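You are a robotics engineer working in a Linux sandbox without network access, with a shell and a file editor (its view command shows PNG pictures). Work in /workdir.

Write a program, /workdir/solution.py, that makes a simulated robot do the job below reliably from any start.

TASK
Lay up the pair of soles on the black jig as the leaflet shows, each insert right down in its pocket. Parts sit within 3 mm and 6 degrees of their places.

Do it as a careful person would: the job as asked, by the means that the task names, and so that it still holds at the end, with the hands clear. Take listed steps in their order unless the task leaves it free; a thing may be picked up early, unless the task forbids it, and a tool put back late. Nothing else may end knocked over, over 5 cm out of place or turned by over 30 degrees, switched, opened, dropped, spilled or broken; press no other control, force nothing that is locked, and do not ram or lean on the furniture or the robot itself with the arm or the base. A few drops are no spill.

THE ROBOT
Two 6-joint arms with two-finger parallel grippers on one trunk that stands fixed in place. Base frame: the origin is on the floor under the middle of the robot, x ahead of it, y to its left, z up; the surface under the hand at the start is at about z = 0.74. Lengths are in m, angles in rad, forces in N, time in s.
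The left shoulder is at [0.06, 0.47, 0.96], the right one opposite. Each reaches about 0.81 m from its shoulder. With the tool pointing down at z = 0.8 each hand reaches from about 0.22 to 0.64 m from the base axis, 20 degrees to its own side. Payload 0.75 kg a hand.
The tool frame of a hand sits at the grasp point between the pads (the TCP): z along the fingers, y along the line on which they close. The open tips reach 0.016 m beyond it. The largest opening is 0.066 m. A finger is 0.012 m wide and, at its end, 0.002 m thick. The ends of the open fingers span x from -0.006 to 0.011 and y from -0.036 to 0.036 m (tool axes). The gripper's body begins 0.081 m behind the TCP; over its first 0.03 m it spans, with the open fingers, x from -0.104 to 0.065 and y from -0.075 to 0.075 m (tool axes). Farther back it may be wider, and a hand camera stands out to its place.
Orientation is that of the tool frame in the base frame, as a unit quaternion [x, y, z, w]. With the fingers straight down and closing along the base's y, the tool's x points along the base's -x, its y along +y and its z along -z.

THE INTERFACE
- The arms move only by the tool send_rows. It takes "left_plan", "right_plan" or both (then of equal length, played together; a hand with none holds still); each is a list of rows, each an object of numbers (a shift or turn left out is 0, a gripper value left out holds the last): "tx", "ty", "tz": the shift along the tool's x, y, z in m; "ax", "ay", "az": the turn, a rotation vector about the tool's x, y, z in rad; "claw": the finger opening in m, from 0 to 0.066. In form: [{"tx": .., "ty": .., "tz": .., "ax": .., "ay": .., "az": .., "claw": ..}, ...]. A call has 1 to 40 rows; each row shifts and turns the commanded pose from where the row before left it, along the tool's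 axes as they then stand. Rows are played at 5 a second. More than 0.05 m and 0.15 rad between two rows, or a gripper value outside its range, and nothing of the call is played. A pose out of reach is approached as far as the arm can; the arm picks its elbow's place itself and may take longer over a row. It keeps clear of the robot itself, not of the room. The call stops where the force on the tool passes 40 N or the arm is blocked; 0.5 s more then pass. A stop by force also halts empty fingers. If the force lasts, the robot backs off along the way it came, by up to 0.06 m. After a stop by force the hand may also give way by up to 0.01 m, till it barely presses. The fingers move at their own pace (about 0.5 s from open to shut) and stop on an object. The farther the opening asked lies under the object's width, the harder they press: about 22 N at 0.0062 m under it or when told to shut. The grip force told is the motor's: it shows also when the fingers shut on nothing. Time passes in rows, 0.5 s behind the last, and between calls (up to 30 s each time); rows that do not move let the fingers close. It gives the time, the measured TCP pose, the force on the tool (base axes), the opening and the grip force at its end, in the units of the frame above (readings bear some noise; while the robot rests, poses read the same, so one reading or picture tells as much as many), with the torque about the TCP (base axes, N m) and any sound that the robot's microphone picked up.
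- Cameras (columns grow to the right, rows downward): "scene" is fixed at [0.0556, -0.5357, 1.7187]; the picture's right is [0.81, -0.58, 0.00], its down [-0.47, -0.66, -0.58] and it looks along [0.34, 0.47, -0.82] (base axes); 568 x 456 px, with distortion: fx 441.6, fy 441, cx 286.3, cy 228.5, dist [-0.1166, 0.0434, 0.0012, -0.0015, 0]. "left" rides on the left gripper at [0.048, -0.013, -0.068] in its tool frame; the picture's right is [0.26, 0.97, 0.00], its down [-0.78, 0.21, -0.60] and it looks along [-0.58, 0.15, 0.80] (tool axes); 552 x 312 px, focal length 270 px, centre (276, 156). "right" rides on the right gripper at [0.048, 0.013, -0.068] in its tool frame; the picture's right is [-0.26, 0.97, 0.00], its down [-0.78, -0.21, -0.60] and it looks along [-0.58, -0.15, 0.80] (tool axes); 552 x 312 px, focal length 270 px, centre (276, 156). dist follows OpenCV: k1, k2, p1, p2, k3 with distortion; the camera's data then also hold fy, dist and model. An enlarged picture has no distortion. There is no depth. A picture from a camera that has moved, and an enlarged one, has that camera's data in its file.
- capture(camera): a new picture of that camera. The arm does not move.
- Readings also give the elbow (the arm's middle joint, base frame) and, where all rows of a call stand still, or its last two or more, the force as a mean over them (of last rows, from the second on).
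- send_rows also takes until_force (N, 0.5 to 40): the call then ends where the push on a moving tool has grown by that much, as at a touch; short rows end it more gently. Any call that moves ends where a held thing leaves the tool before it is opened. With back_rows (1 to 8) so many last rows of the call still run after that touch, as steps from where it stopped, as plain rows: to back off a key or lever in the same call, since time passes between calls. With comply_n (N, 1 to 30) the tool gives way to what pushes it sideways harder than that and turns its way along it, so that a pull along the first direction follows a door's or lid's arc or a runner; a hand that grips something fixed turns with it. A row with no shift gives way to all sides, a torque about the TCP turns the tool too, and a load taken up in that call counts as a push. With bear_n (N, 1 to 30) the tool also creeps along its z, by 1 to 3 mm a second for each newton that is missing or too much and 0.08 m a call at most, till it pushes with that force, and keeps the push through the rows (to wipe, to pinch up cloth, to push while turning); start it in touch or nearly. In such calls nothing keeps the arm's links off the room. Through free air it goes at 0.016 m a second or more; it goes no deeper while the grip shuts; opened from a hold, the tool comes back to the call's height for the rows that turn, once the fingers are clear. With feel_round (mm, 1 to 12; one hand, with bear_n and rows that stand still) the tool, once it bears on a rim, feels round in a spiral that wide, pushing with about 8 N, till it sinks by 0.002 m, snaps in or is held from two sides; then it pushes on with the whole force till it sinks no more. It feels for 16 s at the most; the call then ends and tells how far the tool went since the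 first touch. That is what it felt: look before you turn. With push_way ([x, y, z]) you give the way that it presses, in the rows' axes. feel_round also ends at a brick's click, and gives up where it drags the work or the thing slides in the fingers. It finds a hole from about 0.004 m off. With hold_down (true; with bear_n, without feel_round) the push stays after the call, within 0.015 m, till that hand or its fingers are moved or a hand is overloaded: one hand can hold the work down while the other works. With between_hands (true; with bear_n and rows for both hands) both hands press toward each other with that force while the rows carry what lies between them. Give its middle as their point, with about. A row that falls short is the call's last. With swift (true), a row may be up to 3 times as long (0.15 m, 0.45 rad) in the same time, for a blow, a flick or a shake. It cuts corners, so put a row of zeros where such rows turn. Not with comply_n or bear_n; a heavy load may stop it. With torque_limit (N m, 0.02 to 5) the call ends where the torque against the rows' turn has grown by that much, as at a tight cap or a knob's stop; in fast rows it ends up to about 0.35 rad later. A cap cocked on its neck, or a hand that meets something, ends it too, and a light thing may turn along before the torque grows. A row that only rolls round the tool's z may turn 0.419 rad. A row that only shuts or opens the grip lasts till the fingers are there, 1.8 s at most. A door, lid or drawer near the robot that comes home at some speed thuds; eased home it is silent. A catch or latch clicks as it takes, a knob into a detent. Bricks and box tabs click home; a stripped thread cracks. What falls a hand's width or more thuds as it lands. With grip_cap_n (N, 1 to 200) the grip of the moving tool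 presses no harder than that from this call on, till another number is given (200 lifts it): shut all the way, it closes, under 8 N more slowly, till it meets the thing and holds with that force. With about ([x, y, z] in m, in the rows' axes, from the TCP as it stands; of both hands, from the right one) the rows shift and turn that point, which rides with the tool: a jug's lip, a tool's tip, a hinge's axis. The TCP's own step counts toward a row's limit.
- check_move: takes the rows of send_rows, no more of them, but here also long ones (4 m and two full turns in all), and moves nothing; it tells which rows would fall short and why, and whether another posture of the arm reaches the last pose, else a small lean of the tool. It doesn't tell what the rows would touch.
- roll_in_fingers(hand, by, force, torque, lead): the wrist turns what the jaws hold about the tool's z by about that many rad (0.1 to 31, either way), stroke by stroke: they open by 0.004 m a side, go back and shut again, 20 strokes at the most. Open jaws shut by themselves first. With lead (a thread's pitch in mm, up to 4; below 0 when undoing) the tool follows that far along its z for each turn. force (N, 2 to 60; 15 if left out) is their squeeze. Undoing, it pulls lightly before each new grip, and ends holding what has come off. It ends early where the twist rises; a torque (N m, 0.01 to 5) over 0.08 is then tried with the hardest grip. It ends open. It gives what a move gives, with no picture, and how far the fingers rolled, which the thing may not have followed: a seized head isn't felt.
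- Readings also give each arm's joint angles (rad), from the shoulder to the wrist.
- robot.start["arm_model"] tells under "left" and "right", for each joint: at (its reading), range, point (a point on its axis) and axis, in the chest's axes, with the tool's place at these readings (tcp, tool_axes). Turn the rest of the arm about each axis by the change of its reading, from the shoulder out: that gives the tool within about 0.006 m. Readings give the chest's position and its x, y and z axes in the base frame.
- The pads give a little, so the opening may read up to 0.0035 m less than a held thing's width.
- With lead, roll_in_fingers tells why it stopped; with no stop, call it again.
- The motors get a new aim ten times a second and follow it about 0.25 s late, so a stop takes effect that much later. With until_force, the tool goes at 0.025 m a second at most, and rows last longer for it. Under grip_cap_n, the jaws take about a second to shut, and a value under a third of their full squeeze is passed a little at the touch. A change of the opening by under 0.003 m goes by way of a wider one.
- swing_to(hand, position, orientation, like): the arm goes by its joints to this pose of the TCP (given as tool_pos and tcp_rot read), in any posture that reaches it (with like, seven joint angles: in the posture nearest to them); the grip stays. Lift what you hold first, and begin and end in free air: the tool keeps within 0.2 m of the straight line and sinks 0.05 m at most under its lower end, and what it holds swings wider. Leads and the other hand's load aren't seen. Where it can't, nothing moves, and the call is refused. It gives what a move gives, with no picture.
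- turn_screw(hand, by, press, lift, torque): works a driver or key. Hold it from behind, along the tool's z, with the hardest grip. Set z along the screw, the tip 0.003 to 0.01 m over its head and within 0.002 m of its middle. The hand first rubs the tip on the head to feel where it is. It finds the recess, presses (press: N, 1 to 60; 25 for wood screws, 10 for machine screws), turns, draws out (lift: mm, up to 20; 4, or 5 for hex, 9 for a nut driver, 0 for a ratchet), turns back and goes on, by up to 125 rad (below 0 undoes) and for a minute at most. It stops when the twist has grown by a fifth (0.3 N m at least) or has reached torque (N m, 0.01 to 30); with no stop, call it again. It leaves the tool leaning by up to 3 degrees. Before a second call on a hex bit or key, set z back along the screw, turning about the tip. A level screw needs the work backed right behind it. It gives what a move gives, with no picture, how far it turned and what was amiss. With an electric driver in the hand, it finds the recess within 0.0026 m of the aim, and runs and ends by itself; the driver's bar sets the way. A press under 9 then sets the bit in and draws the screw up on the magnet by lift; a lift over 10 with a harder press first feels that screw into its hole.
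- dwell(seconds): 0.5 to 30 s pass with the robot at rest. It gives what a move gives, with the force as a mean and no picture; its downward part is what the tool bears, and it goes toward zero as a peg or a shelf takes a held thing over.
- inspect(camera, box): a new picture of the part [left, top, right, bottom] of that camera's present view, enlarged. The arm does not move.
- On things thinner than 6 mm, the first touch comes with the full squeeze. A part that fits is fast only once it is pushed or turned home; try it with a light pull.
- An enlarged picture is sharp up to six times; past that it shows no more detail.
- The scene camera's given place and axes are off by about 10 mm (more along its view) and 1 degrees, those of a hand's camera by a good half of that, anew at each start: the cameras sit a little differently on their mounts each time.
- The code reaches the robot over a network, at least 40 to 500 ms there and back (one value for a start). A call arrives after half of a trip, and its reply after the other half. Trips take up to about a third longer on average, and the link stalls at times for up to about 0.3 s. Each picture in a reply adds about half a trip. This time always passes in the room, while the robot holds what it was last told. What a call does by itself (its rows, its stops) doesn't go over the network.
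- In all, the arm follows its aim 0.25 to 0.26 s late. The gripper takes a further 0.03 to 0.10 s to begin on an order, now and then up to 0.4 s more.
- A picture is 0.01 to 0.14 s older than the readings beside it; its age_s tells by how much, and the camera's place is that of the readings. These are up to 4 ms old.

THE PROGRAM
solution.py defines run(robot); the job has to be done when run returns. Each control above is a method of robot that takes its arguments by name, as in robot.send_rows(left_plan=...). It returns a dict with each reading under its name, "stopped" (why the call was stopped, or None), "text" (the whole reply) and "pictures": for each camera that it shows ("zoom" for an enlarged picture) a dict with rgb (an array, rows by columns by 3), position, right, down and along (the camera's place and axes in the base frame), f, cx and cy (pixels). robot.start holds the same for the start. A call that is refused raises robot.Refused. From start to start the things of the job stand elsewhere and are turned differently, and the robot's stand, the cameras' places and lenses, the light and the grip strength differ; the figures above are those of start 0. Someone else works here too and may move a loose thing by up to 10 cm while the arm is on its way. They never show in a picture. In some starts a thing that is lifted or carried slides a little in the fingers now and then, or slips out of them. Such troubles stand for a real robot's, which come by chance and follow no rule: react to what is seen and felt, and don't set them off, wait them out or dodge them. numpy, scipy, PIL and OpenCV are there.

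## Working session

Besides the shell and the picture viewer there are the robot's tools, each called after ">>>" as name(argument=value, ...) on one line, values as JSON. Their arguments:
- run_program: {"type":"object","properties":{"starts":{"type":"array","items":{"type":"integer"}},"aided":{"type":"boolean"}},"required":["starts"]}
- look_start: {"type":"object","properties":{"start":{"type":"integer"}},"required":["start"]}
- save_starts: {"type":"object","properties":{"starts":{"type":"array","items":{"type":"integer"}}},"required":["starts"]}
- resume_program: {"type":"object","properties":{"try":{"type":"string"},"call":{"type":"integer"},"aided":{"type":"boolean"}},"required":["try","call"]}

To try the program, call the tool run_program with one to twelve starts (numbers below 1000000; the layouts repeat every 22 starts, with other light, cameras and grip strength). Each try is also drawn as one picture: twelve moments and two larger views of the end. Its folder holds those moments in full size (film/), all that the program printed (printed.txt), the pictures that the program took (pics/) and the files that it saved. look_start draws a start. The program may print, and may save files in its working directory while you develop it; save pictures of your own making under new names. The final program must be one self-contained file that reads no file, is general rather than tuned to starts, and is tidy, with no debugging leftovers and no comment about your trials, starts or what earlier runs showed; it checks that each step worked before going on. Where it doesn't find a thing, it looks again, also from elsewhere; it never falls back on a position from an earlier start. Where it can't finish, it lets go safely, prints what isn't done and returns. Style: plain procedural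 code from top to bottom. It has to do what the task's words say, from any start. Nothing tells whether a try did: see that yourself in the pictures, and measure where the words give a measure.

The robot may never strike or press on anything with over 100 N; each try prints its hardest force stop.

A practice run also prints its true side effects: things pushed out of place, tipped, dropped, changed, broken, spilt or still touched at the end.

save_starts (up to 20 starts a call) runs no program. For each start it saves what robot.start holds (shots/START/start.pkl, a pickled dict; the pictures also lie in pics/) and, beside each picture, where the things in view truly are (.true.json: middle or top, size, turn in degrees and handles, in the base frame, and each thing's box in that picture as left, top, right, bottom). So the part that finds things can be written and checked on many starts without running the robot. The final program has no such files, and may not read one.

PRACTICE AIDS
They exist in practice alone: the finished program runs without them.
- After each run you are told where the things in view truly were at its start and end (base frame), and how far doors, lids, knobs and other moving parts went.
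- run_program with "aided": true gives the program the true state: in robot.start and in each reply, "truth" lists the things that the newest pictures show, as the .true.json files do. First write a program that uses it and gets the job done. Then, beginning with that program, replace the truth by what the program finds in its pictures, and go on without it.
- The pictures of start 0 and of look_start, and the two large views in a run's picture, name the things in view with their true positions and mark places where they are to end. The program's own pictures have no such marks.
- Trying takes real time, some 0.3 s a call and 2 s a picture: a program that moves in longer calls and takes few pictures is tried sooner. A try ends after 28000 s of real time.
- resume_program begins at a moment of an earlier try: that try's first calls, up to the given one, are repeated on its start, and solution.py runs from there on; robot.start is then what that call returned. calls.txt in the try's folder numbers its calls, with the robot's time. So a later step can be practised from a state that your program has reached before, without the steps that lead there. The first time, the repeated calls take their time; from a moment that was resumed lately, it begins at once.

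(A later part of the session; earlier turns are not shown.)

```bash
cd /workdir; sed -n 621,1240p solution.py
```

```text
    for _ in range(count):
        apart = length((joints[:, None] - chosen) * (4, 3, 2, 2, 2, 0.7)).min(axis=1)
        chosen.append(joints[apart.argmax()])
    return sorted(chosen[1:], key=lambda each: each[5] * np.sign(-chosen[0][5]))


def park(hand):
    spot = arms[hand]["shoulder"] * (1, 0.8, 1) + (0.28, 0, 0.03)
    return travel(hand, pose(spot) @ pointing(0, 0.2, 1), claw=OPEN)


def survey(hand, shift=0.0):
    """Pictures of this hand's half of the bench from above."""
    side, pictures = np.sign(arms[hand]["shoulder"][1]), []
    for x, y, heading, lean in SURVEY:
        target = (x + shift, side * (y - shift) - 0.03, TABLE)
        if travel(hand, viewpoint(hand, target, 0.33, pointing(side * heading, lean, 1)), OPEN):
            pictures.append(photo(hand))
    return pictures


def calibrate(hand, overview, sightings):
    """Look at the jig from many postures and fit the arm's errors. Returns the pictures."""
    close_ups = []
    for picture in overview[:-3:-1] + overview[2:3]:
        fit = sight_jig(picture, not any(each["hand"] == hand for each, _ in sightings))
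        if fit:
            world.setdefault("jig", flat(fit["pose"], TABLE))
            sightings.append((picture, fit["matches"]))
            fit_calibration(sightings)
    if "jig" not in world:
        return close_ups
    for joints in jig_viewpoints(hand, 9):
        travel(hand, tool_pose(hand, joints))
        picture = photo(hand)
        fit = sight_jig(picture, False) or sight_jig(picture, True)
        if fit:
            close_ups.append(picture)
            sightings.append((picture, fit["matches"]))
            fit_calibration(sightings)
    return close_ups


# ---------------------------------------------------------------- where the parts are

CELL = 2 * MM
JIG_TOP = TABLE + JIG_SIZE[2]
# The robot's platform ends at FRONT and is so high; tall things stand behind BACK.
FRONT, PLATFORM, BACK = 0.2, 0.835, 0.68
WORK_AREA = (0.23, 0.74, -0.58, 0.52)
# An insert's colour against the table's, in logarithms: its least and greatest brightness, blue
# over red and green over grey, and by how much each may stray beyond that.
TINTS = {"cushion": ((-1.3, 0.25, 0.25), (0.5, 0.6, 0.65), (0.2, 0.1, 0.1)),
         "shank": ((-1.4, 0.24, -0.045), (-0.1, 0.34, -0.015), (0.12, 0.022, 0.022)),
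         "pad": ((-1.1, -1.75, 0.03), (0, -0.85, 0.14), (0.2, 0.2, 0.1))}


def kind_of(name):
    return name.split()[-1]


def over_jig(points, margin=0):
    local = apply(inverse(world["jig"]), points)[:, :2]
    return np.all(np.abs(local) < JIG_SIZE[:2] / 2 + margin, axis=1)


def on_jig(place, margin=0):
    return over_jig(place[None, :3, 3], margin)[0]


def shank_looks(place, on_light):
    """How a shank may look: against a light ground, a dark one, or partly over the jig."""
    dark = over_jig(apply(place, on_light["top"]))[:, None]
    mixed = {key: np.where(dark, SHANK_ON_DARK[key], on_light[key])
             for key in ("top", "bottom", "along", "colour")}
    return [on_light, SHANK_ON_DARK] + [dict(on_light, **mixed)] * int(0 < dark.mean() < 1)


def tilt_of(matrix):
    return np.arccos(np.clip(matrix[..., 2, 2], -1, 1))


def leeway(name, shift, height, tilt, turn):
    """How far a part's pose may be from the expected one. Only so much of it can be seen."""
    if name not in INSERTS:
        return np.array((shift, shift, height, tilt / 2, tilt, turn, FIXED))
    return np.array((shift, shift, height, FIXED, tilt if name == "shank" else FIXED,
                     FIXED if name == "cushion" else turn, 0.5 * MM))


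def locate(name, expected, spread, pictures, reaches=(20, 14, 10, 6, 4, 2.5, 2), look=None):
    """The best fit of a part near an expected pose."""
    look = look or SHAPES[name]
    looks = shank_looks(expected, look) if name == "shank" else [look]
    fits = [track(thing, expected, spread, pictures, reaches) for thing in looks]
    return max(fits, key=lambda fit: fit["fit"])


def note_table_colour(hand, pictures):
    pixels = np.vstack([image[valid] for image, valid in
                        (top_view(picture, BENCH, TABLE, 2 * CELL) for picture in pictures)])
    brightness = pixels.mean(axis=1)
    light = brightness > 0.7 * np.percentile(brightness, 80)
    arms[hand]["table"] = np.median(pixels[light], axis=0)


def shades(pictures, box, height):
    """The pictures merged on a level plane, as logarithms of colour over the table's colour."""
    layers = []
    for picture in pictures:
        image, valid = top_view(picture, box, height, CELL)
        shade = np.log((image + 1) / arms[picture["hand"]]["table"])
        layers.append(np.where(valid[..., None], np.float32(shade), np.float32(9)))
    layers = np.sort(layers, axis=0)
    count = np.sum(layers < 9, axis=0, keepdims=True)
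    middle = [np.take_along_axis(layers, np.maximum(count - k, 0) // 2, axis=0)[0] for k in (0, 1)]
    return np.mean(middle, axis=0), count[0, ..., 0] > 0


def bell(*deviations):
    return np.exp(-0.5 * np.sum(np.hstack(deviations) ** 2))


def likeness(name, picture, colour):
    """How well a colour in a picture suits an insert, from 0 to 1."""
    shade = np.log((colour + 1) / arms[picture["hand"]]["table"])
    tint = np.array((shade.mean(), shade[2] - shade[0], shade[1] - shade.mean()))
    least, greatest, spread = TINTS[name]
    return bell((tint - np.clip(tint, least, greatest)) / spread)


def coloured_like(name, place, pictures):
    """Whether a part's colour shows at a place. Only a shank's edges don't tell that."""
    points = np.c_[SHAPES[name]["outline"] * 0.6, SHAPES[name]["height"]]
    for picture in pictures if name == "shank" else ():
        pixels = project(picture, apply(inverse(camera_of(picture)) @ place, points))[None]
        colours = sample(picture["rgb"], pixels)[sample(clear_view(picture), pixels) > 0.5]
        if len(colours) and likeness(name, picture, np.median(colours, axis=0)) > 0.25:
            return True
    return name != "shank"


def patches(picture):
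    """The outline and the colour of each small, evenly coloured patch of a picture."""
    if "patches" not in picture:
        picture["patches"], mask = [], clear_view(picture)
        smooth = cv2.GaussianBlur(np.log(np.float32(picture["rgb"]) + 20), (0, 0), 0.8)
        slope = np.sqrt(np.square(np.gradient(smooth, axis=(0, 1))).mean(axis=3).sum(axis=0))
        for level in (0.008, 0.012, 0.018, 0.027, 0.04, 0.06):
            _, labels, stats, _ = cv2.connectedComponentsWithStats(
                np.uint8(slope < level) & mask, connectivity=4)
            for label in np.flatnonzero((stats[:, 4] > 100) & (stats[:, 4] < 30000)):
                x, y, wide, high, _ = stats[label]
                window = np.s_[y:y + high, x:x + wide]
                inside = labels[window] == label
                rims, _ = cv2.findContours(
                    np.uint8(inside), cv2.RETR_EXTERNAL, cv2.CHAIN_APPROX_NONE)
                picture["patches"].append((max(rims, key=len)[:, 0] + (x, y),
                                           np.median(picture["rgb"][window][inside], axis=0)))
    return picture["patches"]


def on_plane(picture, pixels, plane):
    """Where pixels lie in the x-y plane of a pose, in mm; None if that is too far off."""
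    camera = inverse(plane) @ camera_of(picture)
    rays = np.c_[(pixels - picture["middle"]) / picture["focus"], np.ones(len(pixels))]
    rays = rays @ camera[:3, :3].T
    if rays[:, 2].max() < -0.3:
        return np.float32((camera[:2, 3] - rays[:, :2] / rays[:, 2:] * camera[2, 3]) / MM)


def size_up(name, picture, rim, place):
    """How well a patch suits the top of an insert that lies in the plane of a pose, and where."""
    long, wide, radius, height = INSERTS[name]
    points = on_plane(picture, rim, place @ pose((0, 0, height)))
    if points is None:
        return 0, place
    middle, sides, angle = cv2.minAreaRect(points)
    angle += 90 * ((sides[0] < sides[1]) != (long < wide))
    short = np.sort((long, wide)) / MM - np.sort(sides)
    fullness = 1 - (4 - np.pi) * radius ** 2 / (long * wide)
    filled = cv2.contourArea(points) / (np.prod(sides) + 1) / fullness
    return (bell((short - 4) / (4, 5), max(0.95 - filled, 0) / 0.12),
            place @ pose((*np.multiply(middle, MM), 0), (0, 0, np.radians(angle))))


def insert_candidates(name, picture, base):
    """(Score, pose) of the patches that have an insert's colour and, at this height, its size.

    A shank may also slope either way."""
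    found = []
    for rim, colour in patches(picture):
        score = likeness(name, picture, colour)
        if score > 0.05:
            ways = [size_up(name, picture, rim, pose((0, 0, base)))]
            for slope in (-0.3, 0.3) if name == "shank" else ():
                size, place = size_up(name, picture, rim, ways[0][1] @ spin(1, slope))
                ways.append((0.7 * size, place))
            size, place = max(ways, key=lambda way: way[0])
            found.append((score * size, place))
    return sorted((each for each in found if each[0] > 0.05), key=lambda each: -each[0])


def gap(first, second):
    """How far two places are apart, seen from above."""
    return length(first[:2, 3] - second[:2, 3])


def pixel_of(picture, place):
    return project(picture, (inverse(camera_of(picture)) @ place)[:3, 3])


def shows(picture, place):
    return sample(clear_view(picture), pixel_of(picture, place)[None, None]).item() > 0.5


def unclaimed(name, picture, base):
    """The candidates for an insert that don't show one whose place is known already."""
    known = [pixel_of(picture, part["pose"]) for part in lying_parts() if part["name"] == name]
    return [(score, place) for score, place in insert_candidates(name, picture, base)
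            if all(length(pixel_of(picture, place) - pixel) > 8 for pixel in known)]


def search_insert(name, pictures, box, base):
    """(Score, pose) of the places in a box where the pictures agree on an insert at this height."""
    sightings, found = [unclaimed(name, picture, base) for picture in pictures], []
    spread = leeway(name, 0.005, 0.002, 0.2, 0.2)
    for _, guess in sorted(itertools.chain(*sightings), key=lambda each: -each[0]):
        inside = np.all((guess[:2, 3] > box[::2]) & (guess[:2, 3] < box[1::2]))
        if not inside or len(found) > 7 or any(gap(guess, place) < 0.008 for _, place in found):
            continue
        votes = []
        for picture, seen in zip(pictures, sightings):
            near = [each for each in seen if gap(guess, each[1]) < 0.008]
            if near:
                fit = locate(name, near[0][1], spread, [picture], (6, 4, 3, 2))
                votes.append(np.sqrt(near[0][0]) * fit["fit"])
            elif shows(picture, guess):
                votes.append(0)
        score = np.sqrt((max(votes) + 2 * sum(votes)) / (2 * len(votes) + 1.5))
        found.append((score, flat(guess, base)))
    return found


def search_sole(name, pictures, box, base):
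    """(Score, pose) of whatever looks like such a sole lying at this height in a box."""
    found = []
    for score, guess in candidates(SHAPES[name], pictures, box, base, 2 * CELL, 3):
        fits = [locate(name, guess, LYING, [picture], (6, 4, 3, 2)) for picture in pictures]
        shares = [fit["fit"] * min(1, fit["seen"] / 0.5) for fit in fits]
        found.append((score * max(shares), fits[np.argmax(shares)]["pose"]))
    return found


def jig_box():
    x, y = world["jig"][:2, 3]
    return x - 0.17, x + 0.17, y - 0.16, y + 0.16


def cells(points):
    index = np.int32((points[..., :2] - BENCH[::2]) / CELL)
    return tuple(np.moveaxis(np.clip(index, 0, np.subtract(world["ground"].shape, 1)), -1, 0))


def lying_parts():
    return [part for part in world["parts"] if part["pose"] is not None]


def map_ground(pictures):
    """Note the heights of bench and jig, and of clutter: all that isn't bare table or a part."""
    shade, seen = shades(pictures, BENCH, TABLE)
    world["ground"] = ground = np.full(seen.shape, TABLE)
    parts = np.zeros(seen.shape, bool)
    for part in lying_parts():
        parts[cells(apply(part["pose"], SHAPES[part["name"]]["surface"]))] = True
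    bare = seen & (np.ptp(shade, axis=2) < 0.13) & (shade.mean(axis=2) > -0.35)
    bare = ndimage.binary_opening(bare, np.ones((5, 5))) | ndimage.binary_dilation(parts, None, 6)
    bare = ndimage.binary_closing(bare, np.ones((5, 5)))
    x = BENCH[0] + CELL * np.indices(seen.shape)[0]
    world["clutter"] = TABLE + ~bare * np.where(seen & (x > BACK), 0.2, 0.011)
    world["clutter"][cells(apply(world["jig"], SHAPES["jig"]["surface"]))] = TABLE
    ground[x < FRONT] = PLATFORM
    ground[cells(apply(world["jig"], SHAPES["jig"]["surface"]))] = JIG_TOP
    pin = rounded_outline(0, 0, 0, margin=5 * MM)
    for side in FEET.values():
        for middle in (RIGHT_PINS - (0, NEST_SPACING / 2)) * (1, side):
            points = np.c_[middle + np.vstack([pin, pin / 2, pin / 9]), np.zeros(3 * len(pin))]
            ground[cells(apply(world["jig"], points))] = JIG_TOP + PIN_HEIGHT


def relief(without):
    """The heights of the bench with all the parts but one."""
    heights = world["ground"].copy()
    for part in lying_parts():
        if part is not without:
            points = apply(part["pose"], SHAPES[part["name"]]["surface"])
            np.maximum.at(heights, cells(points), points[:, 2])
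    return heights


def covers_point(part, point, margin=0):
    """Whether a point lies over or under a part."""
    local = apply(inverse(part["pose"]), np.array([point]))[0, :2] / MM
    outline = np.float32(SHAPES[part["name"]]["outline"] / MM)
    return cv2.pointPolygonTest(outline, tuple(local), True) > -margin / MM


def soles_under(part, point):
    return [other for other in lying_parts() if other is not part
            and other["name"] not in INSERTS and covers_point(other, point)]


def floor_under(part, place):
    """The height of what a part in this place lies on."""
    tops = [other["pose"][2, 3] + np.median(SHAPES[other["name"]]["surface"][:, 2])
            for other in soles_under(part, place[:3, 3])]
    return max(tops + [JIG_TOP if on_jig(place) else TABLE])


def twins_of(part):
    return [other for other in lying_parts()
            if other is not part and kind_of(other["name"]) == kind_of(part["name"])]


def likeliest(part, pictures, box, least=0.3):
    """The best place for a part that these pictures show, other parts and false finds apart."""
    name, ranked = part["name"], [(least, None)]
    for level in (TABLE, JIG_TOP, JIG_TOP + 0.02):
        if name in INSERTS:
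            found = search_insert(name, pictures, box, level)
        else:
            found = search_sole(name, pictures, box if level == TABLE else jig_box(), level)
        for score, place in found:
            if not any(covers_point(twin, place[:3, 3], 0.01) for twin in twins_of(part)):
                doubts = sum(gap(place, ghost) < 0.012 for ghost in part["ghosts"])
                afloat = min(abs(level - floor_under(part, place @ pose((x, 0, 0))))
                             for x in (-0.02, 0, 0.02))
                ranked.append((score * 0.6 ** (doubts + afloat / 0.015), place))
    return max(ranked, key=lambda each: each[0])[1]


# ---------------------------------------------------------------- getting about

CRUISE = TABLE + 0.07
FINGERTIP = np.array((0.002, 0, 0.0155))
# Outer corners of the hand camera and of the gripper's body, in the tool frame.
HOUSING = MM * np.array([(x, y, z) for x, half, z in (
    (67, 30, -55), (30, 75, -81), (-30, 75, -81), (-70, 25, -90), (-100, 25, -94), (-110, 25, -115))
    for y in (-half, 0, half)])


def hand_points(width):
    corners = finger_corners(width)
    tips = [corners[:, 0] + share * (corners[:, 1] - corners[:, 0])
            for share in (0, 0.07, 0.15, 0.27, 0.45, 0.7, 1)]
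    return np.vstack([np.reshape(tips, (-1, 3)), corners[:, 2:].reshape(-1, 3), HOUSING])


def body_points(hand):
    """Points of the hand and of what it holds."""
    points, load = hand_points(OPEN), arms[hand]["load"]
    if load is None:
        return points
    outline = SHAPES[load["name"]]["outline"][::4]
    return np.vstack([points, apply(inverse(load["grip"]), np.c_[outline, np.zeros(len(outline))])])


def nearest_joints(hand, tool, near):
    """Allowed joints that come closest to a pose without a full turn of the wrist."""
    slack = np.array((0.08, 0.08, 0.3, 0.08, 0.08, 0.08))
    return np.clip(near + wrapped(joints_for(hand, tool) - near), LOWEST - slack, HIGHEST + slack)


def slopes(hand, joints):
    """How the tool shifts and turns with each joint."""
    frames = links(hand, joints)
    axes = np.stack([frames[i][..., :3, axis] for i, axis in enumerate((2, 1, 1, 0, 1, 0))], -1)
    levers = np.stack([(frames[-1] - frame)[..., :3, 3] for frame in frames[:-1]], -1)
    return np.cross(axes, levers, axis=-2), axes


def route(hand, start, goal):
    """Joint waypoints above all that lies about, clear of the leaflet, with a load kept level."""
    share = np.linspace(0, 1, 17)[:, None]
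    path = straight = start + share * (goal - start)
    first, last = tool_pose(hand, np.array([start, goal]))
    places = first[:3, 3] + share * (last - first)[:3, 3]
    body, load = body_points(hand), arms[hand]["load"]
    back = np.maximum(np.maximum(apply(first, body)[:, 0].max() - 0.15 * share[:, 0], BACK),
                      apply(last, body)[:, 0].max() - 0.15 * (1 - share[:, 0]))
    for turn in range(14):
        tools = tool_pose(hand, path)
        points = apply(tools, body)
        if turn > 2:
            floor = np.where(points[..., 0] < FRONT + 0.02, PLATFORM + 0.035, CRUISE)
            places[:, 2] += 0.7 * np.maximum(floor - points[..., 2], 0).max(axis=1)
            places[:, 0] -= 0.7 * np.maximum(points[..., 0].max(axis=1) - back, 0)
        shifts, turns = slopes(hand, path)
        rows, misses = [shifts / 0.01, np.tile(np.eye(6) / 0.4, (len(path), 1, 1))], [
            (places - tools[:, :3, 3]) / 0.01, (straight - path) / 0.4]
        if load:
            up = tools[:, :3, :3] @ load["grip"][2, :3]
            rows.append(turns[:, :2] / 0.15)
            misses.append(np.cross(up, (0, 0, 1))[:, :2] / 0.15)
        step = np.linalg.pinv(np.hstack(rows)) @ np.hstack(misses)[..., None]
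        bend = path - straight + np.clip(0.7 * step[..., 0], -0.2, 0.2)
        bend[[0, -1]] = 0
        bend[:, 3:] = ndimage.gaussian_filter1d(bend[:, 3:], 0.8, axis=0, mode="nearest")
        path = np.clip(straight + bend, np.minimum(LOWEST, straight), np.maximum(HIGHEST, straight))
    return [*path[1:-1], goal]


def column(hand, joints):
    """Joint waypoints from a posture straight up to the height for travel."""
    tool = tool_pose(hand, joints)
    climb = CRUISE - apply(tool, body_points(hand))[:, 2].min()
    return [nearest_joints(hand, raised(tool, height), joints)
            for height in np.linspace(0, max(climb, 0), 4)]


def travel(hand, tool, claw=None):
    """Go up, over and down to a pose. Tells whether the hand got there."""
    arm, goal = arms[hand], joints_for(hand, tool)
    if not allowed(goal, -0.08):
        return False
    up, down = column(hand, arm["aim"]), column(hand, goal)[::-1]
    legs = [(up, 0.5), (route(hand, up[-1], down[0]), 0.8 if arm["load"] else 1), (down, 0.4)]
    return move(hand, legs, claw=claw)


def glide(hand, shift, turn=(0, 0, 0), pace=0.2):
    """Shift and turn the tool's aim a little, in the bench's axes."""
    aim = tool_pose(hand, arms[hand]["aim"])
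    aim = pose(aim[:3, 3] + shift, turn) @ pose(-aim[:3, 3]) @ aim
    return move(hand, [([nearest_joints(hand, aim, arms[hand]["aim"])], pace)])


def way_to(hand, tool):
    return tool[:3, 3] - tool_pose(hand)[:3, 3]


def on_slope(hand, tool, height):
    """A pose on a slanting way down to another, along which every joint turns one way only.

    Friction then holds the joints back by the same amount all along."""
    joints = joints_for(hand, tool)
    out, side, up = spin(2, joints[0])[:3, :3].T
    rolls = [joints_for(hand, pose(5 * MM * way) @ tool)[3] - joints[3] for way in (up, side)]
    slant = 0.36 * np.sin(joints[2] / 2) * out + np.copysign(0.3, np.prod(rolls)) * side
    return pose(height * up + max(height - 5.5 * MM, 0) * slant) @ tool


def poise(hand, tool):
    """Go to the upper part of the slope down to a pose."""
    first, second = (nearest_joints(hand, on_slope(hand, tool, height), arms[hand]["aim"])
                     for height in (0.055, 0.026))
    return move(hand, [([first], 0.5), ([second], 0.2)])


def home_in(hand, tool):
    """Come down the slope to just over a pose, making up for the lag on the way."""
    turn = Rotation.from_matrix(tool[:3, :3] @ tool_pose(hand)[:3, :3].T).as_rotvec()
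    for step, goal in enumerate(MM * np.array((14, 7, 2, 2, 2))):
        height = -way_to(hand, tool)[2]
        if step > 2 and height < 4.5 * MM:
            break
        goal = max(goal, height / 2 - 2 * MM)
        if not glide(hand, way_to(hand, on_slope(hand, tool, goal)), turn * (step == 0)):
            return False
    return True


def rise(hand, height):
    """Lift the hand; the shoulder goes first, since friction holds it back the longest."""
    ahead = np.array((0, -0.012, 0, 0, 0, 0))
    path = [nearest_joints(hand, raised(tool_pose(hand), up), arms[hand]["joints"]) + ahead
            for up in (4 * MM, height / 2, height)]
    return move(hand, [(path[:1], 0.2), (path[1:], 0.4)])


# ---------------------------------------------------------------- choosing grips

# The leans of the fingers, and the angles at which they may be set on a shank, with their costs.
LEANS = {-0.15: 0.8, 0.1: 0.25, 0.3: 0.05, 0.42: 0, 0.52: 0.03, 0.61: 0.3, 0.7: 0.65, 0.77: 4}
SKEWS = {0: 0, -0.35: 7, 0.35: 7, -0.7: 8, 0.7: 8, -1: 10, 1: 10}
# How high above a part's underside the fingertips take it.
TIP_HEIGHT = {"outsole": 4 * MM, "midsole": 10 * MM, "cushion": 5.5 * MM,
              "shank": 2.3 * MM, "pad": 4 * MM}
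# How far a part is moved at least to get it out of the way.
CLEAR_OF = 0.08


def grips_of(name):
    """All grips on a part: the hand, the tool's pose in the part's frame, the width, a cost,
    and a further cost of setting the part into its place with that grip."""
    kind = kind_of(name)
    if kind == "cushion":
        pinches = [((0, 0), 0, 0, 0)]
    elif kind == "shank":
        pinches = [((x * MM, 0), 0, abs(x) / 10, 4 * (abs(x) > 15))
                   for x in (0, -7, 7, -15, 15, -20, 20)]
    elif kind == "pad":
        pinches = [((0, 0), np.radians(angle), cost, 8 * cost) for angle, cost in (
            (0, 0), (90, 0), (28, 0.6), (152, 0.6), (45, 1), (135, 1), (60, 1.2), (120, 1.2))]
    else:
        side = FEET[name.split()[0]]
        waist = (-31.8 * MM, -7.8 * MM * side)
        pinches = [(waist, turn - 0.037 * side, 0, 0) for turn in (0, np.pi)]
    grips = []
    for (middle, heading, cost, slack), lean, hand in itertools.product(pinches, LEANS, HANDS):
        tool = pointing(heading, lean, True)
        tips = apply(pose((*middle, TIP_HEIGHT[kind]), (0, 0, heading)),
                     MM * np.array([(7 * lean - 2, 0, 3.5 * abs(lean))]))[0]
        tool[:3, 3] = tips - tool[:3, :3] @ FINGERTIP
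        outline = (SHAPES[name]["outline"] - middle) @ spin(2, heading)[:2, :2]
        width = np.ptp(outline[np.abs(outline[:, 0]) < 5 * MM, 1])
        grips.append({"hand": hand, "tool": tool, "hold": (hand, middle, heading), "width": width,
                      "opening": min(width + 10 * MM, OPEN), "swing": np.eye(4),
                      "cost": cost + LEANS[lean], "slack": slack})
    return grips


def askew(grip, skew):
    """A grip on a shank that is set on at an angle; the shank swings into line as it shuts."""
    hand, middle, heading = grip["hold"]
    swing = pose((*middle, 0)) @ spin(2, skew) @ inverse(pose((*middle, 0)))
    span = (grip["width"] + 12 * MM * abs(np.sin(skew))) / np.cos(skew)
    if abs(middle[0]) + span / 2 * abs(np.sin(skew)) < 23 * MM:
        return dict(grip, tool=swing @ grip["tool"], hold=(hand, middle, heading + skew),
                    opening=min(span + 10 * MM, OPEN), swing=swing)


def alike(name, places):
    """All the poses in which a part looks as it does in these."""
    turns = SHAPES[name]["turns"]
    return places[..., None, :, :] @ spin(2, np.arange(turns) * 2 * np.pi / turns)


def grip_costs(grip, places, heights):
    """How awkward a grip is on a part in these poses; infinite where it can't be had."""
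    hand, tools = grip["hand"], places.reshape(-1, 4, 4) @ grip["tool"]
    joints = joints_for(hand, np.array([tools, raised(tools, 0.07)]), exact=False)
    room = np.minimum(joints - LOWEST, HIGHEST - joints).min(axis=0)
    costs = np.sum(np.maximum(1 - room / (0.1, 0.1, 0.3, 0.2, 0.3, 0.15), 0) ** 2, axis=1) * 3
    costs[room.min(axis=1) < 0] = np.inf
    if heights is not None:
        possible = np.isfinite(costs)
        points = apply(tools[possible], hand_points(grip["opening"]))
        margins = np.where(np.arange(points.shape[1]) < 56, 0.5 * MM, 6 * MM)
        overlap = (heights[cells(points)] + margins - points[..., 2]).max(axis=1, initial=0)
        costs[possible] += np.minimum(overlap, 0.012) / MM * 1.5
    return costs.reshape(places.shape[:-2])


def free_spots(name, heights, jig_too):
    """Poses in which a part can be laid down clear of everything."""
    thing, small = SHAPES[name], name in INSERTS
    yaws = np.arange(0, 2 * np.pi / thing["turns"] - 0.01, np.pi / 12)
    outline = thing["outline"][::2]
    margin = 18 * MM if small else 7 * MM
    grown = outline + margin * normals(outline)
    grown = np.c_[grown, np.zeros(len(grown))]
    points = np.vstack([grown * share for share in (1, 0.8, 0.6, 0.4, 0.15)])
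    spots = []
    for level, box, step in [(TABLE, (0.29, 0.63, -0.5, 0.45), 0.02 if small else 0.03)] + [
            (JIG_TOP, jig_box(), 0.02 if small else 0.01)] * jig_too:
        bearing = np.abs(heights - level) < MM
        clear = ndimage.binary_erosion(heights < level + MM, iterations=2)
        for x, y in itertools.product(np.arange(*box[:2], step), np.arange(*box[2:], step)):
            if bearing[cells(np.array((x, y)))]:
                places = pose((x, y, level)) @ spin(2, yaws)
                under = cells(apply(places, points))
                borne = bearing[under].mean(axis=1) > 0.85
                spots.extend(places[borne & clear[under].all(axis=1)])
    return np.reshape(spots, (-1, 4, 4))


def way_to_take(part, grip, heights):
    """The easiest way to get a grip on a part: its cost, the grip as set on, the part's pose."""
    starts, ways = alike(part["name"], part["pose"]), []
    for skew in SKEWS if part["name"] == "shank" else (0,):
        first = askew(grip, skew) if skew else grip
        if first:
            costs = grip_costs(first, starts, heights) + SKEWS[skew]
            for failed, start in part["failed"]:
                if failed["hold"] == first["hold"]:
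                    same = length(between(start, starts)[:, 3:]) < 0.5
                    costs += same * (1 + np.allclose(failed["tool"], first["tool"]))
            ways.append((costs.min(), first, starts[costs.argmin()]))
    return min(ways, key=lambda way: way[0])


def obstacles(part):
    return np.maximum(relief(part), world["clutter"])


def plan(part, target, clearing=False):
    """The next carry toward a target: grip, where it takes the part and where it leaves it.

    Where no grip serves at both ends, the part is laid down on the way and taken anew."""
    name, grips, heights = part["name"], grips_of(part["name"]), obstacles(part)
    wider, ends = ndimage.maximum_filter(heights, 3), alike(name, target)
    ways = [way_to_take(part, grip, wider) for grip in grips]
    taking = np.array([way[0] for way in ways])
    leaving = np.array([grip_costs(grip, ends, None) + grip["cost"] for grip in grips])
    leaving += [[grip["slack"]] for grip in grips]
    to_go = leaving.min(axis=1)
    totals = taking + to_go + (np.inf if clearing else 0)
    best = totals.argmin()
    end = ends[leaving[best].argmin()], True
    if totals[best] > 4:
        places = free_spots(name, heights, jig_too=not clearing)
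        places = places[length((places - part["pose"])[:, :2, 3]) >= CLEAR_OF * clearing]
        spots = alike(name, places)
        at_spots = np.array([grip_costs(grip, spots, wider) + grip["cost"] / 2 for grip in grips])
        there = at_spots.min(axis=2)
        detour = 4 + 3 * (length(places[:, :2, 3] - part["pose"][:2, 3])
                          + length(places[:, :2, 3] - target[:2, 3]))
        for _ in range(2):
            onward = (there + to_go[:, None]).min(axis=0)
```

```bash
cd /workdir; sed -n 1241,1660p solution.py
```

```text
            by_spot = there + np.minimum(onward, 20 if clearing else np.inf) + detour
            to_go = np.minimum(to_go, by_spot.min(axis=1, initial=np.inf))
        by_spot += taking[:, None]
        if by_spot.min(initial=np.inf) < totals[best]:
            best, spot = np.unravel_index(by_spot.argmin(), by_spot.shape)
            totals[best], end = by_spot.min(), (spots[spot, at_spots[best, spot].argmin()], False)
    if np.isfinite(totals[best]):
        return *ways[best][1:], *end


def way_out(part):
    """The shift that slides a part, past everything else, to where it is easy to grip."""
    name, place, heights = part["name"], part["pose"], obstacles(part)
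    ways = spin(2, np.arange(16) * np.pi / 8)[:, :3, 0]
    shifts = np.concatenate([distance * ways for distance in (0.03, 0.05, 0.08)])
    ends = alike(name, np.array([pose(shift) @ place for shift in shifts]))
    wider = ndimage.maximum_filter(heights, 9)
    costs = np.min([grip_costs(grip, ends, wider) + grip["cost"] for grip in grips_of(name)],
                   axis=(0, 2))
    rim = apply(place, 0.9 * SHAPES[name]["top"])
    swept = np.linspace(rim, rim + shifts[:, None], 9)
    bumps = np.abs(heights[cells(swept)] - floor_under(part, place)) > 2 * MM
    outward = np.abs(ends[:, 0, 0, 3] - BENCH_MIDDLE[0, 3])
    costs = np.minimum(costs, 20 + 100 * outward) + 200 * bumps.mean(axis=(0, 2))
    return shifts[np.argmin(costs + 20 * length(shifts))]


# ---------------------------------------------------------------- looking at parts

def look_at(name, expected, pictures):
    """Where a part lies, seen from close by, or None. If pictures disagree, the last one counts."""
    spread = leeway(name, 0.02, 0.008, 0.15, 0.3)
    fits = [locate(name, expected, spread, pictures)]
    tilt = inverse(flat(expected, expected[2, 3])) @ expected
    for picture in pictures if name in INSERTS else ():
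        near = [nearest_alike(name, flat(place, expected[2, 3]), expected) @ tilt
                for _, place in insert_candidates(name, picture, expected[2, 3])
                if gap(place, expected) < 0.03]
        fits += [locate(name, place, spread, pictures, (10, 6, 4, 2.5, 2)) for place in near[:1]]
    fits = [fit for fit in fits if fit["fit"] > 0.55 and fit["seen"] > 0.25 * len(pictures)
            and coloured_like(name, fit["pose"], pictures)]
    if fits:
        return max(fits, key=lambda fit: fit["fit"])["pose"]
    return look_at(name, expected, pictures[1:]) if len(pictures) > 1 else None


def use(hand):
    """Get the other hand out of the way."""
    if world.get("busy", hand) != hand:
        park(world["busy"])
    world["busy"] = hand


def views_of(point, hand, distance, spread):
    """Pictures of a place from either side of it."""
    use(hand)
    pictures, way = [], point[:2] - arms[hand]["shoulder"][:2]
    turns = np.array([pointing(np.arctan2(way[1], way[0]) + turn, lean, True)
                      for turn in (0, -0.3, 0.3) for lean in (0.45, 0.55, 0.3, 0.7, 0.1)])
    for side in (-spread, spread):
        tools = pose((*(side * way[::-1] * (-1, 1) / length(way)), 0)) @ viewpoint(
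            hand, point, distance, turns)
        tools = tools[allowed(joints_for(hand, tools), 0.05)]
        if len(tools) and travel(hand, tools[0], OPEN):
            pictures.append(photo(hand))
    return pictures


def nearer_hand(point):
    return HANDS[int(point[1] < 0)]


def propped(part, place):
    """Whether a part in this pose is a shank that doesn't lie flat on its floor."""
    return part["name"] == "shank" and (
        tilt_of(place) > 0.08 or place[2, 3] > floor_under(part, place) + 2.5 * MM)


def face_width(picture, top):
    """How wide a shank's top face looks in the x-y plane of this pose; 0 if it isn't seen."""
    widths = []
    for rim, _ in patches(picture):
        points = on_plane(picture, rim, top)
        if points is not None and np.all(np.abs(points) < (42, 20)) and np.ptp(points[:, 0]) > 45:
            widths.append(MM * cv2.contourArea(points) / np.ptp(points[:, 0]))
    return np.median([width for width in widths if width > 3 * MM] or 0)


def gauge_roll(part):
    """Measure how a propped shank leans sideways: it looks wider from the side that it faces."""
    place, hand = part["pose"], nearer_hand(part["pose"][:3, 3])
    use(hand)
    turns = np.array([pointing(heading, lean, ahead) for heading in np.arange(12) * np.pi / 6
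                      for lean in (0.1, 0.3) for ahead in (0, 1)])
    tools, pictures = viewpoint(hand, place[:3, 3], 0.17, turns), []
    empty = {"hand": hand, "tool": np.eye(4), "opening": OPEN}
    costs = grip_costs(empty, tools, obstacles(None) + 0.02)
    across = (inverse(flat(place, TABLE)) @ tools @ arms[hand]["mount"])[:, 1, 3]
    for side in (-1, 1):
        if travel(hand, tools[np.argmin(costs - side * across / 0.02)], OPEN):
            pictures.append(photo(hand))
    top = place @ pose((0, 0, INSERTS["shank"][3]))
    widths = [face_width(picture, top) for picture in pictures]
    if len(widths) == 2 and all(widths):
        cameras = apply(inverse(top), np.array([camera_of(each)[:3, 3] for each in pictures]))
        slant = np.diff(cameras[:, 1] / cameras[:, 2]).item()
        place = place @ spin(0, (widths[0] - widths[1]) / (14 * MM) * slant / (slant ** 2 + 0.3))
        fit = locate("shank", place, leeway("shank", 0.005, 0.004, 0.15, 0.1), pictures,
                     (10, 6, 4, 2.5, 2), SHANK_WITH_WALLS)
        part["pose"] = fit["pose"] if fit["fit"] > 0.55 else place


def look_round(part, point):
    """Look for a part round a point. Tells whether it was found."""
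    x, y = np.clip(point[:2], (0.3, -0.5), (0.64, 0.45))
    pictures = views_of(np.array((x, y, TABLE)), nearer_hand((x, y)), 0.3, 0.05)
    if pictures:
        box = max(x - 0.16, WORK_AREA[0]), x + 0.16, y - 0.2, y + 0.2
        part["pose"] = likeliest(part, pictures, box)
    return part["pose"] is not None


def look_all_over(part, shift, least):
    """Look for a part all over the bench, from shifted viewpoints. Tells whether it was found."""
    pictures = []
    for hand in HANDS:
        use(hand)
        pictures += survey(hand, shift)
    part["pose"] = likeliest(part, pictures, WORK_AREA, least)
    return part["pose"] is not None


def lose(part, point):
    part.update({"pose": None, "last seen": point})


def confirm(part, seen):
    """Note where a part was seen from close by; it is lost if that was nowhere or its twin."""
    if seen is None or any(gap(twin["pose"], seen) < 6 * MM for twin in twins_of(part)):
        part["ghosts"].append(part["pose"])
        lose(part, part["pose"][:3, 3])
        return False
    part["pose"] = flat(seen, seen[2, 3]) if tilt_of(seen) < 0.06 else seen
    return True


def look_closely(part):
    """Measure anew where a part lies. Tells whether it is there."""
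    point = part["pose"][:3, 3]
    pictures = views_of(point, nearer_hand(point), 0.2, 0.04)
    return confirm(part, look_at(part["name"], part["pose"], pictures) if pictures else None)


# ---------------------------------------------------------------- taking and laying parts

# How far over its seat a part's underside first meets the pins or the rim of its recess.
ENTRY = {"outsole": 10 * MM, "midsole": 13 * MM, "cushion": 11.2 * MM,
         "shank": 6.4 * MM, "pad": 8.6 * MM}
# How high the pins' foot or the rim lies over the seat where the fingers come down.
LEDGE = {"outsole": 0, "midsole": 10.6 * MM, "cushion": 10.6 * MM,
         "shank": 5.2 * MM, "pad": 7.9 * MM}
SETTLED = np.array((0.001, 0.001, FIXED, FIXED, FIXED, 0.005, FIXED))
PROUD = 1.4 * MM
# The cost of a grip beyond which the fingers would come down on something else.
HEMMED_IN = 13
DOWN = np.array((0, 0, -1))


def aside(hand, tool, distance, height):
    """A pose higher up and shifted across the fingers, toward the hand's shoulder."""
    across = tool[:2, 1] / length(tool[:2, 1])
    side = np.sign(across @ (arms[hand]["shoulder"] - tool[:3, 3])[:2])
    return pose((*(distance * side * across), height)) @ tool


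def tips_height(tool, width):
    return apply(tool, finger_corners(width)[:, 0])[..., 2].min()


def holds(hand):
    return abs(arms[hand]["width"] - arms[hand]["load"]["width"] + 1.5 * MM) < 5 * MM


def held_pose(hand, joints=None):
    return tool_pose(hand, joints) @ inverse(arms[hand]["load"]["grip"])


def let_go(hand, height=0.03):
    """Open the fingers and draw the hand up. Off a midsole they must clear its outsole too."""
    arm = arms[hand]
    sole = arm["load"] and arm["load"]["name"] not in INSERTS
    send(hand, [{"claw": OPEN if sole else min(arm["width"] + 7 * MM, OPEN)}, {"tx": 0.0}])
    arm["load"] = None
    rise(hand, height)


def on_edge(hand):
    """Whether the hand holds an insert by its faces."""
    name = arms[hand]["load"]["name"]
    return name in INSERTS and abs(arms[hand]["width"] + 1 * MM - INSERTS[name][3]) < 2.5 * MM


def handy_spot(part, hand, tool):
    """A free spot of the table for a part with this grip, or else the place where it came from."""
    heights = obstacles(part)
    spots = np.array([*free_spots(part["name"], heights, jig_too=False), part["pose"]])
    spots = alike(part["name"], spots).reshape(-1, 4, 4)
    grip = {"hand": hand, "tool": tool, "opening": min(arms[hand]["width"] + 0.02, OPEN)}
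    costs = grip_costs(grip, spots, heights) + [3 * gap(spot, held_pose(hand))
                                                + 20 * on_jig(spot) for spot in spots]
    return spots[costs.argmin()]


def dropped(part, hand):
    """Whether the part has left the fingers or turned on its edge in them; it is then lost.

    On its edge it is let go just over the table, leaning so that it comes to lie flat."""
    if holds(hand):
        return False
    if on_edge(hand):
        load = arms[hand]["load"]
        lean = 0.45 * np.cross(load["grip"][:3, 1], DOWN)
        tool = pose((0, 0, load["width"] / 2 + 4 * MM), lean) @ load["grip"]
        travel(hand, handy_spot(part, hand, tool) @ tool)
    lose(part, held_pose(hand)[:3, 3])
    let_go(hand)
    return True


def lower(hand, tool, entry):
    """Come down to a pose, the last part of the way straight."""
    if home_in(hand, raised(tool, entry)):
        for _ in range(3):
            if way_to(hand, tool)[2] < -0.8 * MM:
                glide(hand, DOWN * -way_to(hand, tool)[2])


def straddle(hand, tool, entry):
    """Bring the open fingers down round a part, anew if they come out beside their place."""
    aim = tool
    for tolerance in MM * np.array((2, 3, 4.5)):
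        lower(hand, aim, entry)
        miss = way_to(hand, tool)
        if miss[2] > -2 * MM and length(miss[:2]) < tolerance:
            return True
        rise(hand, 0.03)
        if miss[2] <= -2 * MM:
            break
        aim = pose((*(0.7 * miss[:2]), 0)) @ aim
        poise(hand, raised(aim, entry))
    return False


def take(part, grip, place):
    """Look at a part, grip it and lift it. Tells whether the hand holds it."""
    name, hand, arm = part["name"], grip["hand"], arms[grip["hand"]]
    use(hand)
    part["failed"].append((grip, place))
    if not travel(hand, aside(hand, place @ raised(grip["tool"], 0.085), 0.04, 0), OPEN):
        return False
    pictures = [photo(hand)]
    seen = look_at(name, place, pictures)
    if seen is not None:
        entry = SHAPES[name]["height"].mean() - TIP_HEIGHT[kind_of(name)] + 1 * MM
        poise(hand, raised(pose((*(seen - place)[:2, 3], 0)) @ place @ grip["tool"], entry))
        pictures.append(photo(hand))
        seen = look_at(name, seen, pictures)
    if not confirm(part, seen):
        return False
    seen = part["pose"]
    moved = between(place, seen)
    if (length(moved[:3]) > 0.012 or length(moved[3:]) > 0.15
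            or propped(part, seen) > propped(part, place)):
        part["failed"].pop()
        return False

    tool, heights = seen @ grip["tool"], relief(part)
    if grip_costs(grip, seen, heights) > HEMMED_IN:
        return False
    tips = apply(tool, finger_corners(grip["opening"])[:, 0]).reshape(-1, 3)
    tool = raised(tool, np.clip(np.max(heights[cells(tips)] - tips[:, 2]), 0, entry - 2 * MM))
    send(hand, [{"claw": float(grip["opening"])}])
    if not straddle(hand, tool, entry):
        return False
    send(hand, [{"claw": 0.0}, {"tx": 0.0}])
    arm["load"] = {"name": name, "width": grip["width"],
                   "grip": inverse(seen @ grip["swing"]) @ tool_pose(hand)}
    if holds(hand):
        rise(hand, 0.03)
    if not holds(hand) and not on_edge(hand):
        let_go(hand)
        return False
    part.update(failed=[], lifted=True)
    return not dropped(part, hand)


def weigh_grip(hand):
    """Take a picture and measure in it how the part sits in the fingers."""
    picture, load = photo(hand), arms[hand]["load"]
    expected = held_pose(hand)
    fit = locate(load["name"], expected, leeway(load["name"], 0.005, 0.001, 0.06, 0.1), [picture])
    if fit["fit"] > 0.5:
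        load["grip"] = inverse(fit["pose"]) @ tool_pose(hand)
    return dict(picture, covers=[(SHAPES[load["name"]], held_pose(hand))])


def lay_down(part, hand, spot):
    """Carry the part to a free spot and leave it there. Tells whether it got there."""
    load = arms[hand]["load"]
    travel(hand, raised(spot, 0.045) @ load["grip"])
    if dropped(part, hand):
        return False
    weigh_grip(hand)
    if poise(hand, raised(spot, 2 * MM) @ load["grip"]):
        home_in(hand, raised(spot, 2 * MM) @ load["grip"])
    for _ in range(2):
        height = held_pose(hand)[2, 3] - spot[2, 3]
        if height > 1 * MM and holds(hand):
            glide(hand, DOWN * (min(height, 6 * MM) + 1 * MM))
    if dropped(part, hand):
        return False
    part["pose"] = flat(held_pose(hand), spot[2, 3])
    let_go(hand)
    return True


def base_of(name, foot):
    """What a part is laid on."""
    below = {"outsole": "jig", "midsole": "outsole"}.get(kind_of(name), "midsole")
    return world["board"] if below == "jig" else world["laid"][below, foot]


def seat_of(name, foot):
    """Where a part belongs."""
    side = FEET[foot]
    if name in INSERTS:
        offset = POCKETS[name] * (1, side, 1)
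    elif kind_of(name) == "midsole":
        offset = (0, 0, OUTSOLE_FLOOR)
    else:
        offset = (0, -side * NEST_SPACING / 2, JIG_SIZE[2])
    return base_of(name, foot)["pose"] @ pose(offset)


def sight_base(name, foot, pictures):
    """Measure where the thing under a part's seat is. Tells whether to go on relying on it."""
    base = base_of(name, foot)
    thing = SHAPES[base["name"]]
    if name in INSERTS:
        thing = midsole_shape(foot, [kind for kind in POCKETS if (kind, foot) not in world["laid"]])
    elif base is world["board"]:
        laid = [(SHAPES[part["name"]], part["pose"]) for part in world["laid"].values()]
        pictures = [dict(picture, covers=picture["covers"] + laid) for picture in pictures]
    fit = track(thing, base["pose"], SETTLED, pictures, (8, 5, 3, 2))
    if fit["fit"] > 0.65:
        base["pose"] = fit["pose"]
    elif fit["seen"] > 0.1 and base["checks left"] > 0:
        base["astray"] = True
    return not base["astray"]


def nearest_alike(name, place, near):
    """Of the poses in which a part looks as it does in this one, the nearest to another."""
    if name == "cushion":
        return place @ spin(2, yaw_of(inverse(place) @ near))
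    options = alike(name, place)
    return options[length(between(near, options)[:, 3:]).argmin()]


def insert(part, hand, foot, seat):
    """Carry the part over its seat, line it up by sight, lower it in and let go.

    Tells whether it was let go there. If the seat is not as it should be, it is put away."""
    name, kind, load = part["name"], kind_of(part["name"]), arms[hand]["load"]
    travel(hand, aside(hand, seat @ load["grip"], 0.04 if name in INSERTS else 0.08, 0.07))
    if dropped(part, hand):
        return False
    pictures = [weigh_grip(hand)]
    for tolerance in MM * np.array((0.7, 0.8, 0.9, 1.1, 1.4, np.inf)):
        poise(hand, raised(seat, ENTRY[kind]) @ load["grip"])
        if dropped(part, hand):
            return False
        pictures = [pictures[0], weigh_grip(hand)]
        if not sight_base(name, foot, pictures):
            lay_down(part, hand, handy_spot(part, hand, load["grip"]))
            return False
        seat = pose((*part["allowance"], 0)) @ nearest_alike(name, seat_of(name, foot), seat)
        home_in(hand, raised(seat, ENTRY[kind]) @ load["grip"])
        if length(between(seat, held_pose(hand))[:2]) < tolerance:
            break
        rise(hand, 0.02)
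    depth = max(LEDGE[kind] - tips_height(load["grip"], arms[hand]["width"]), 0)
    if holds(hand):
        glide(hand, DOWN * (held_pose(hand)[2, 3] - seat[2, 3] - depth + 1.5 * MM), pace=0.1)
    if dropped(part, hand):
        return False
    part["pose"] = nearest_alike(name, seat_of(name, foot), seat)
    let_go(hand)
    return True


# ---------------------------------------------------------------- seating parts

def pressing_point(name, foot):
    """Where the fingertips press on a part that lies in its place."""
    if name in INSERTS:
        point = 0, 0, INSERTS[name][3]
    elif kind_of(name) == "outsole":
        point = -0.032, -0.008 * FEET[foot], OUTSOLE_FLOOR
    else:
        point = -0.032, 0.008 * FEET[foot], midsole_top(-0.032)
    return apply(seat_of(name, foot), np.array([point]))[0]


def fingertips_at(tool, point):
    """A tool pose, shifted so that the lowest edge of the shut fingertips is at a point."""
    tips = apply(tool, finger_corners(0)[:, 0]).reshape(-1, 3)
    return pose(point - tips[tips[:, 2] < tips[:, 2].min() + 1.5 * MM].mean(axis=0)) @ tool
```

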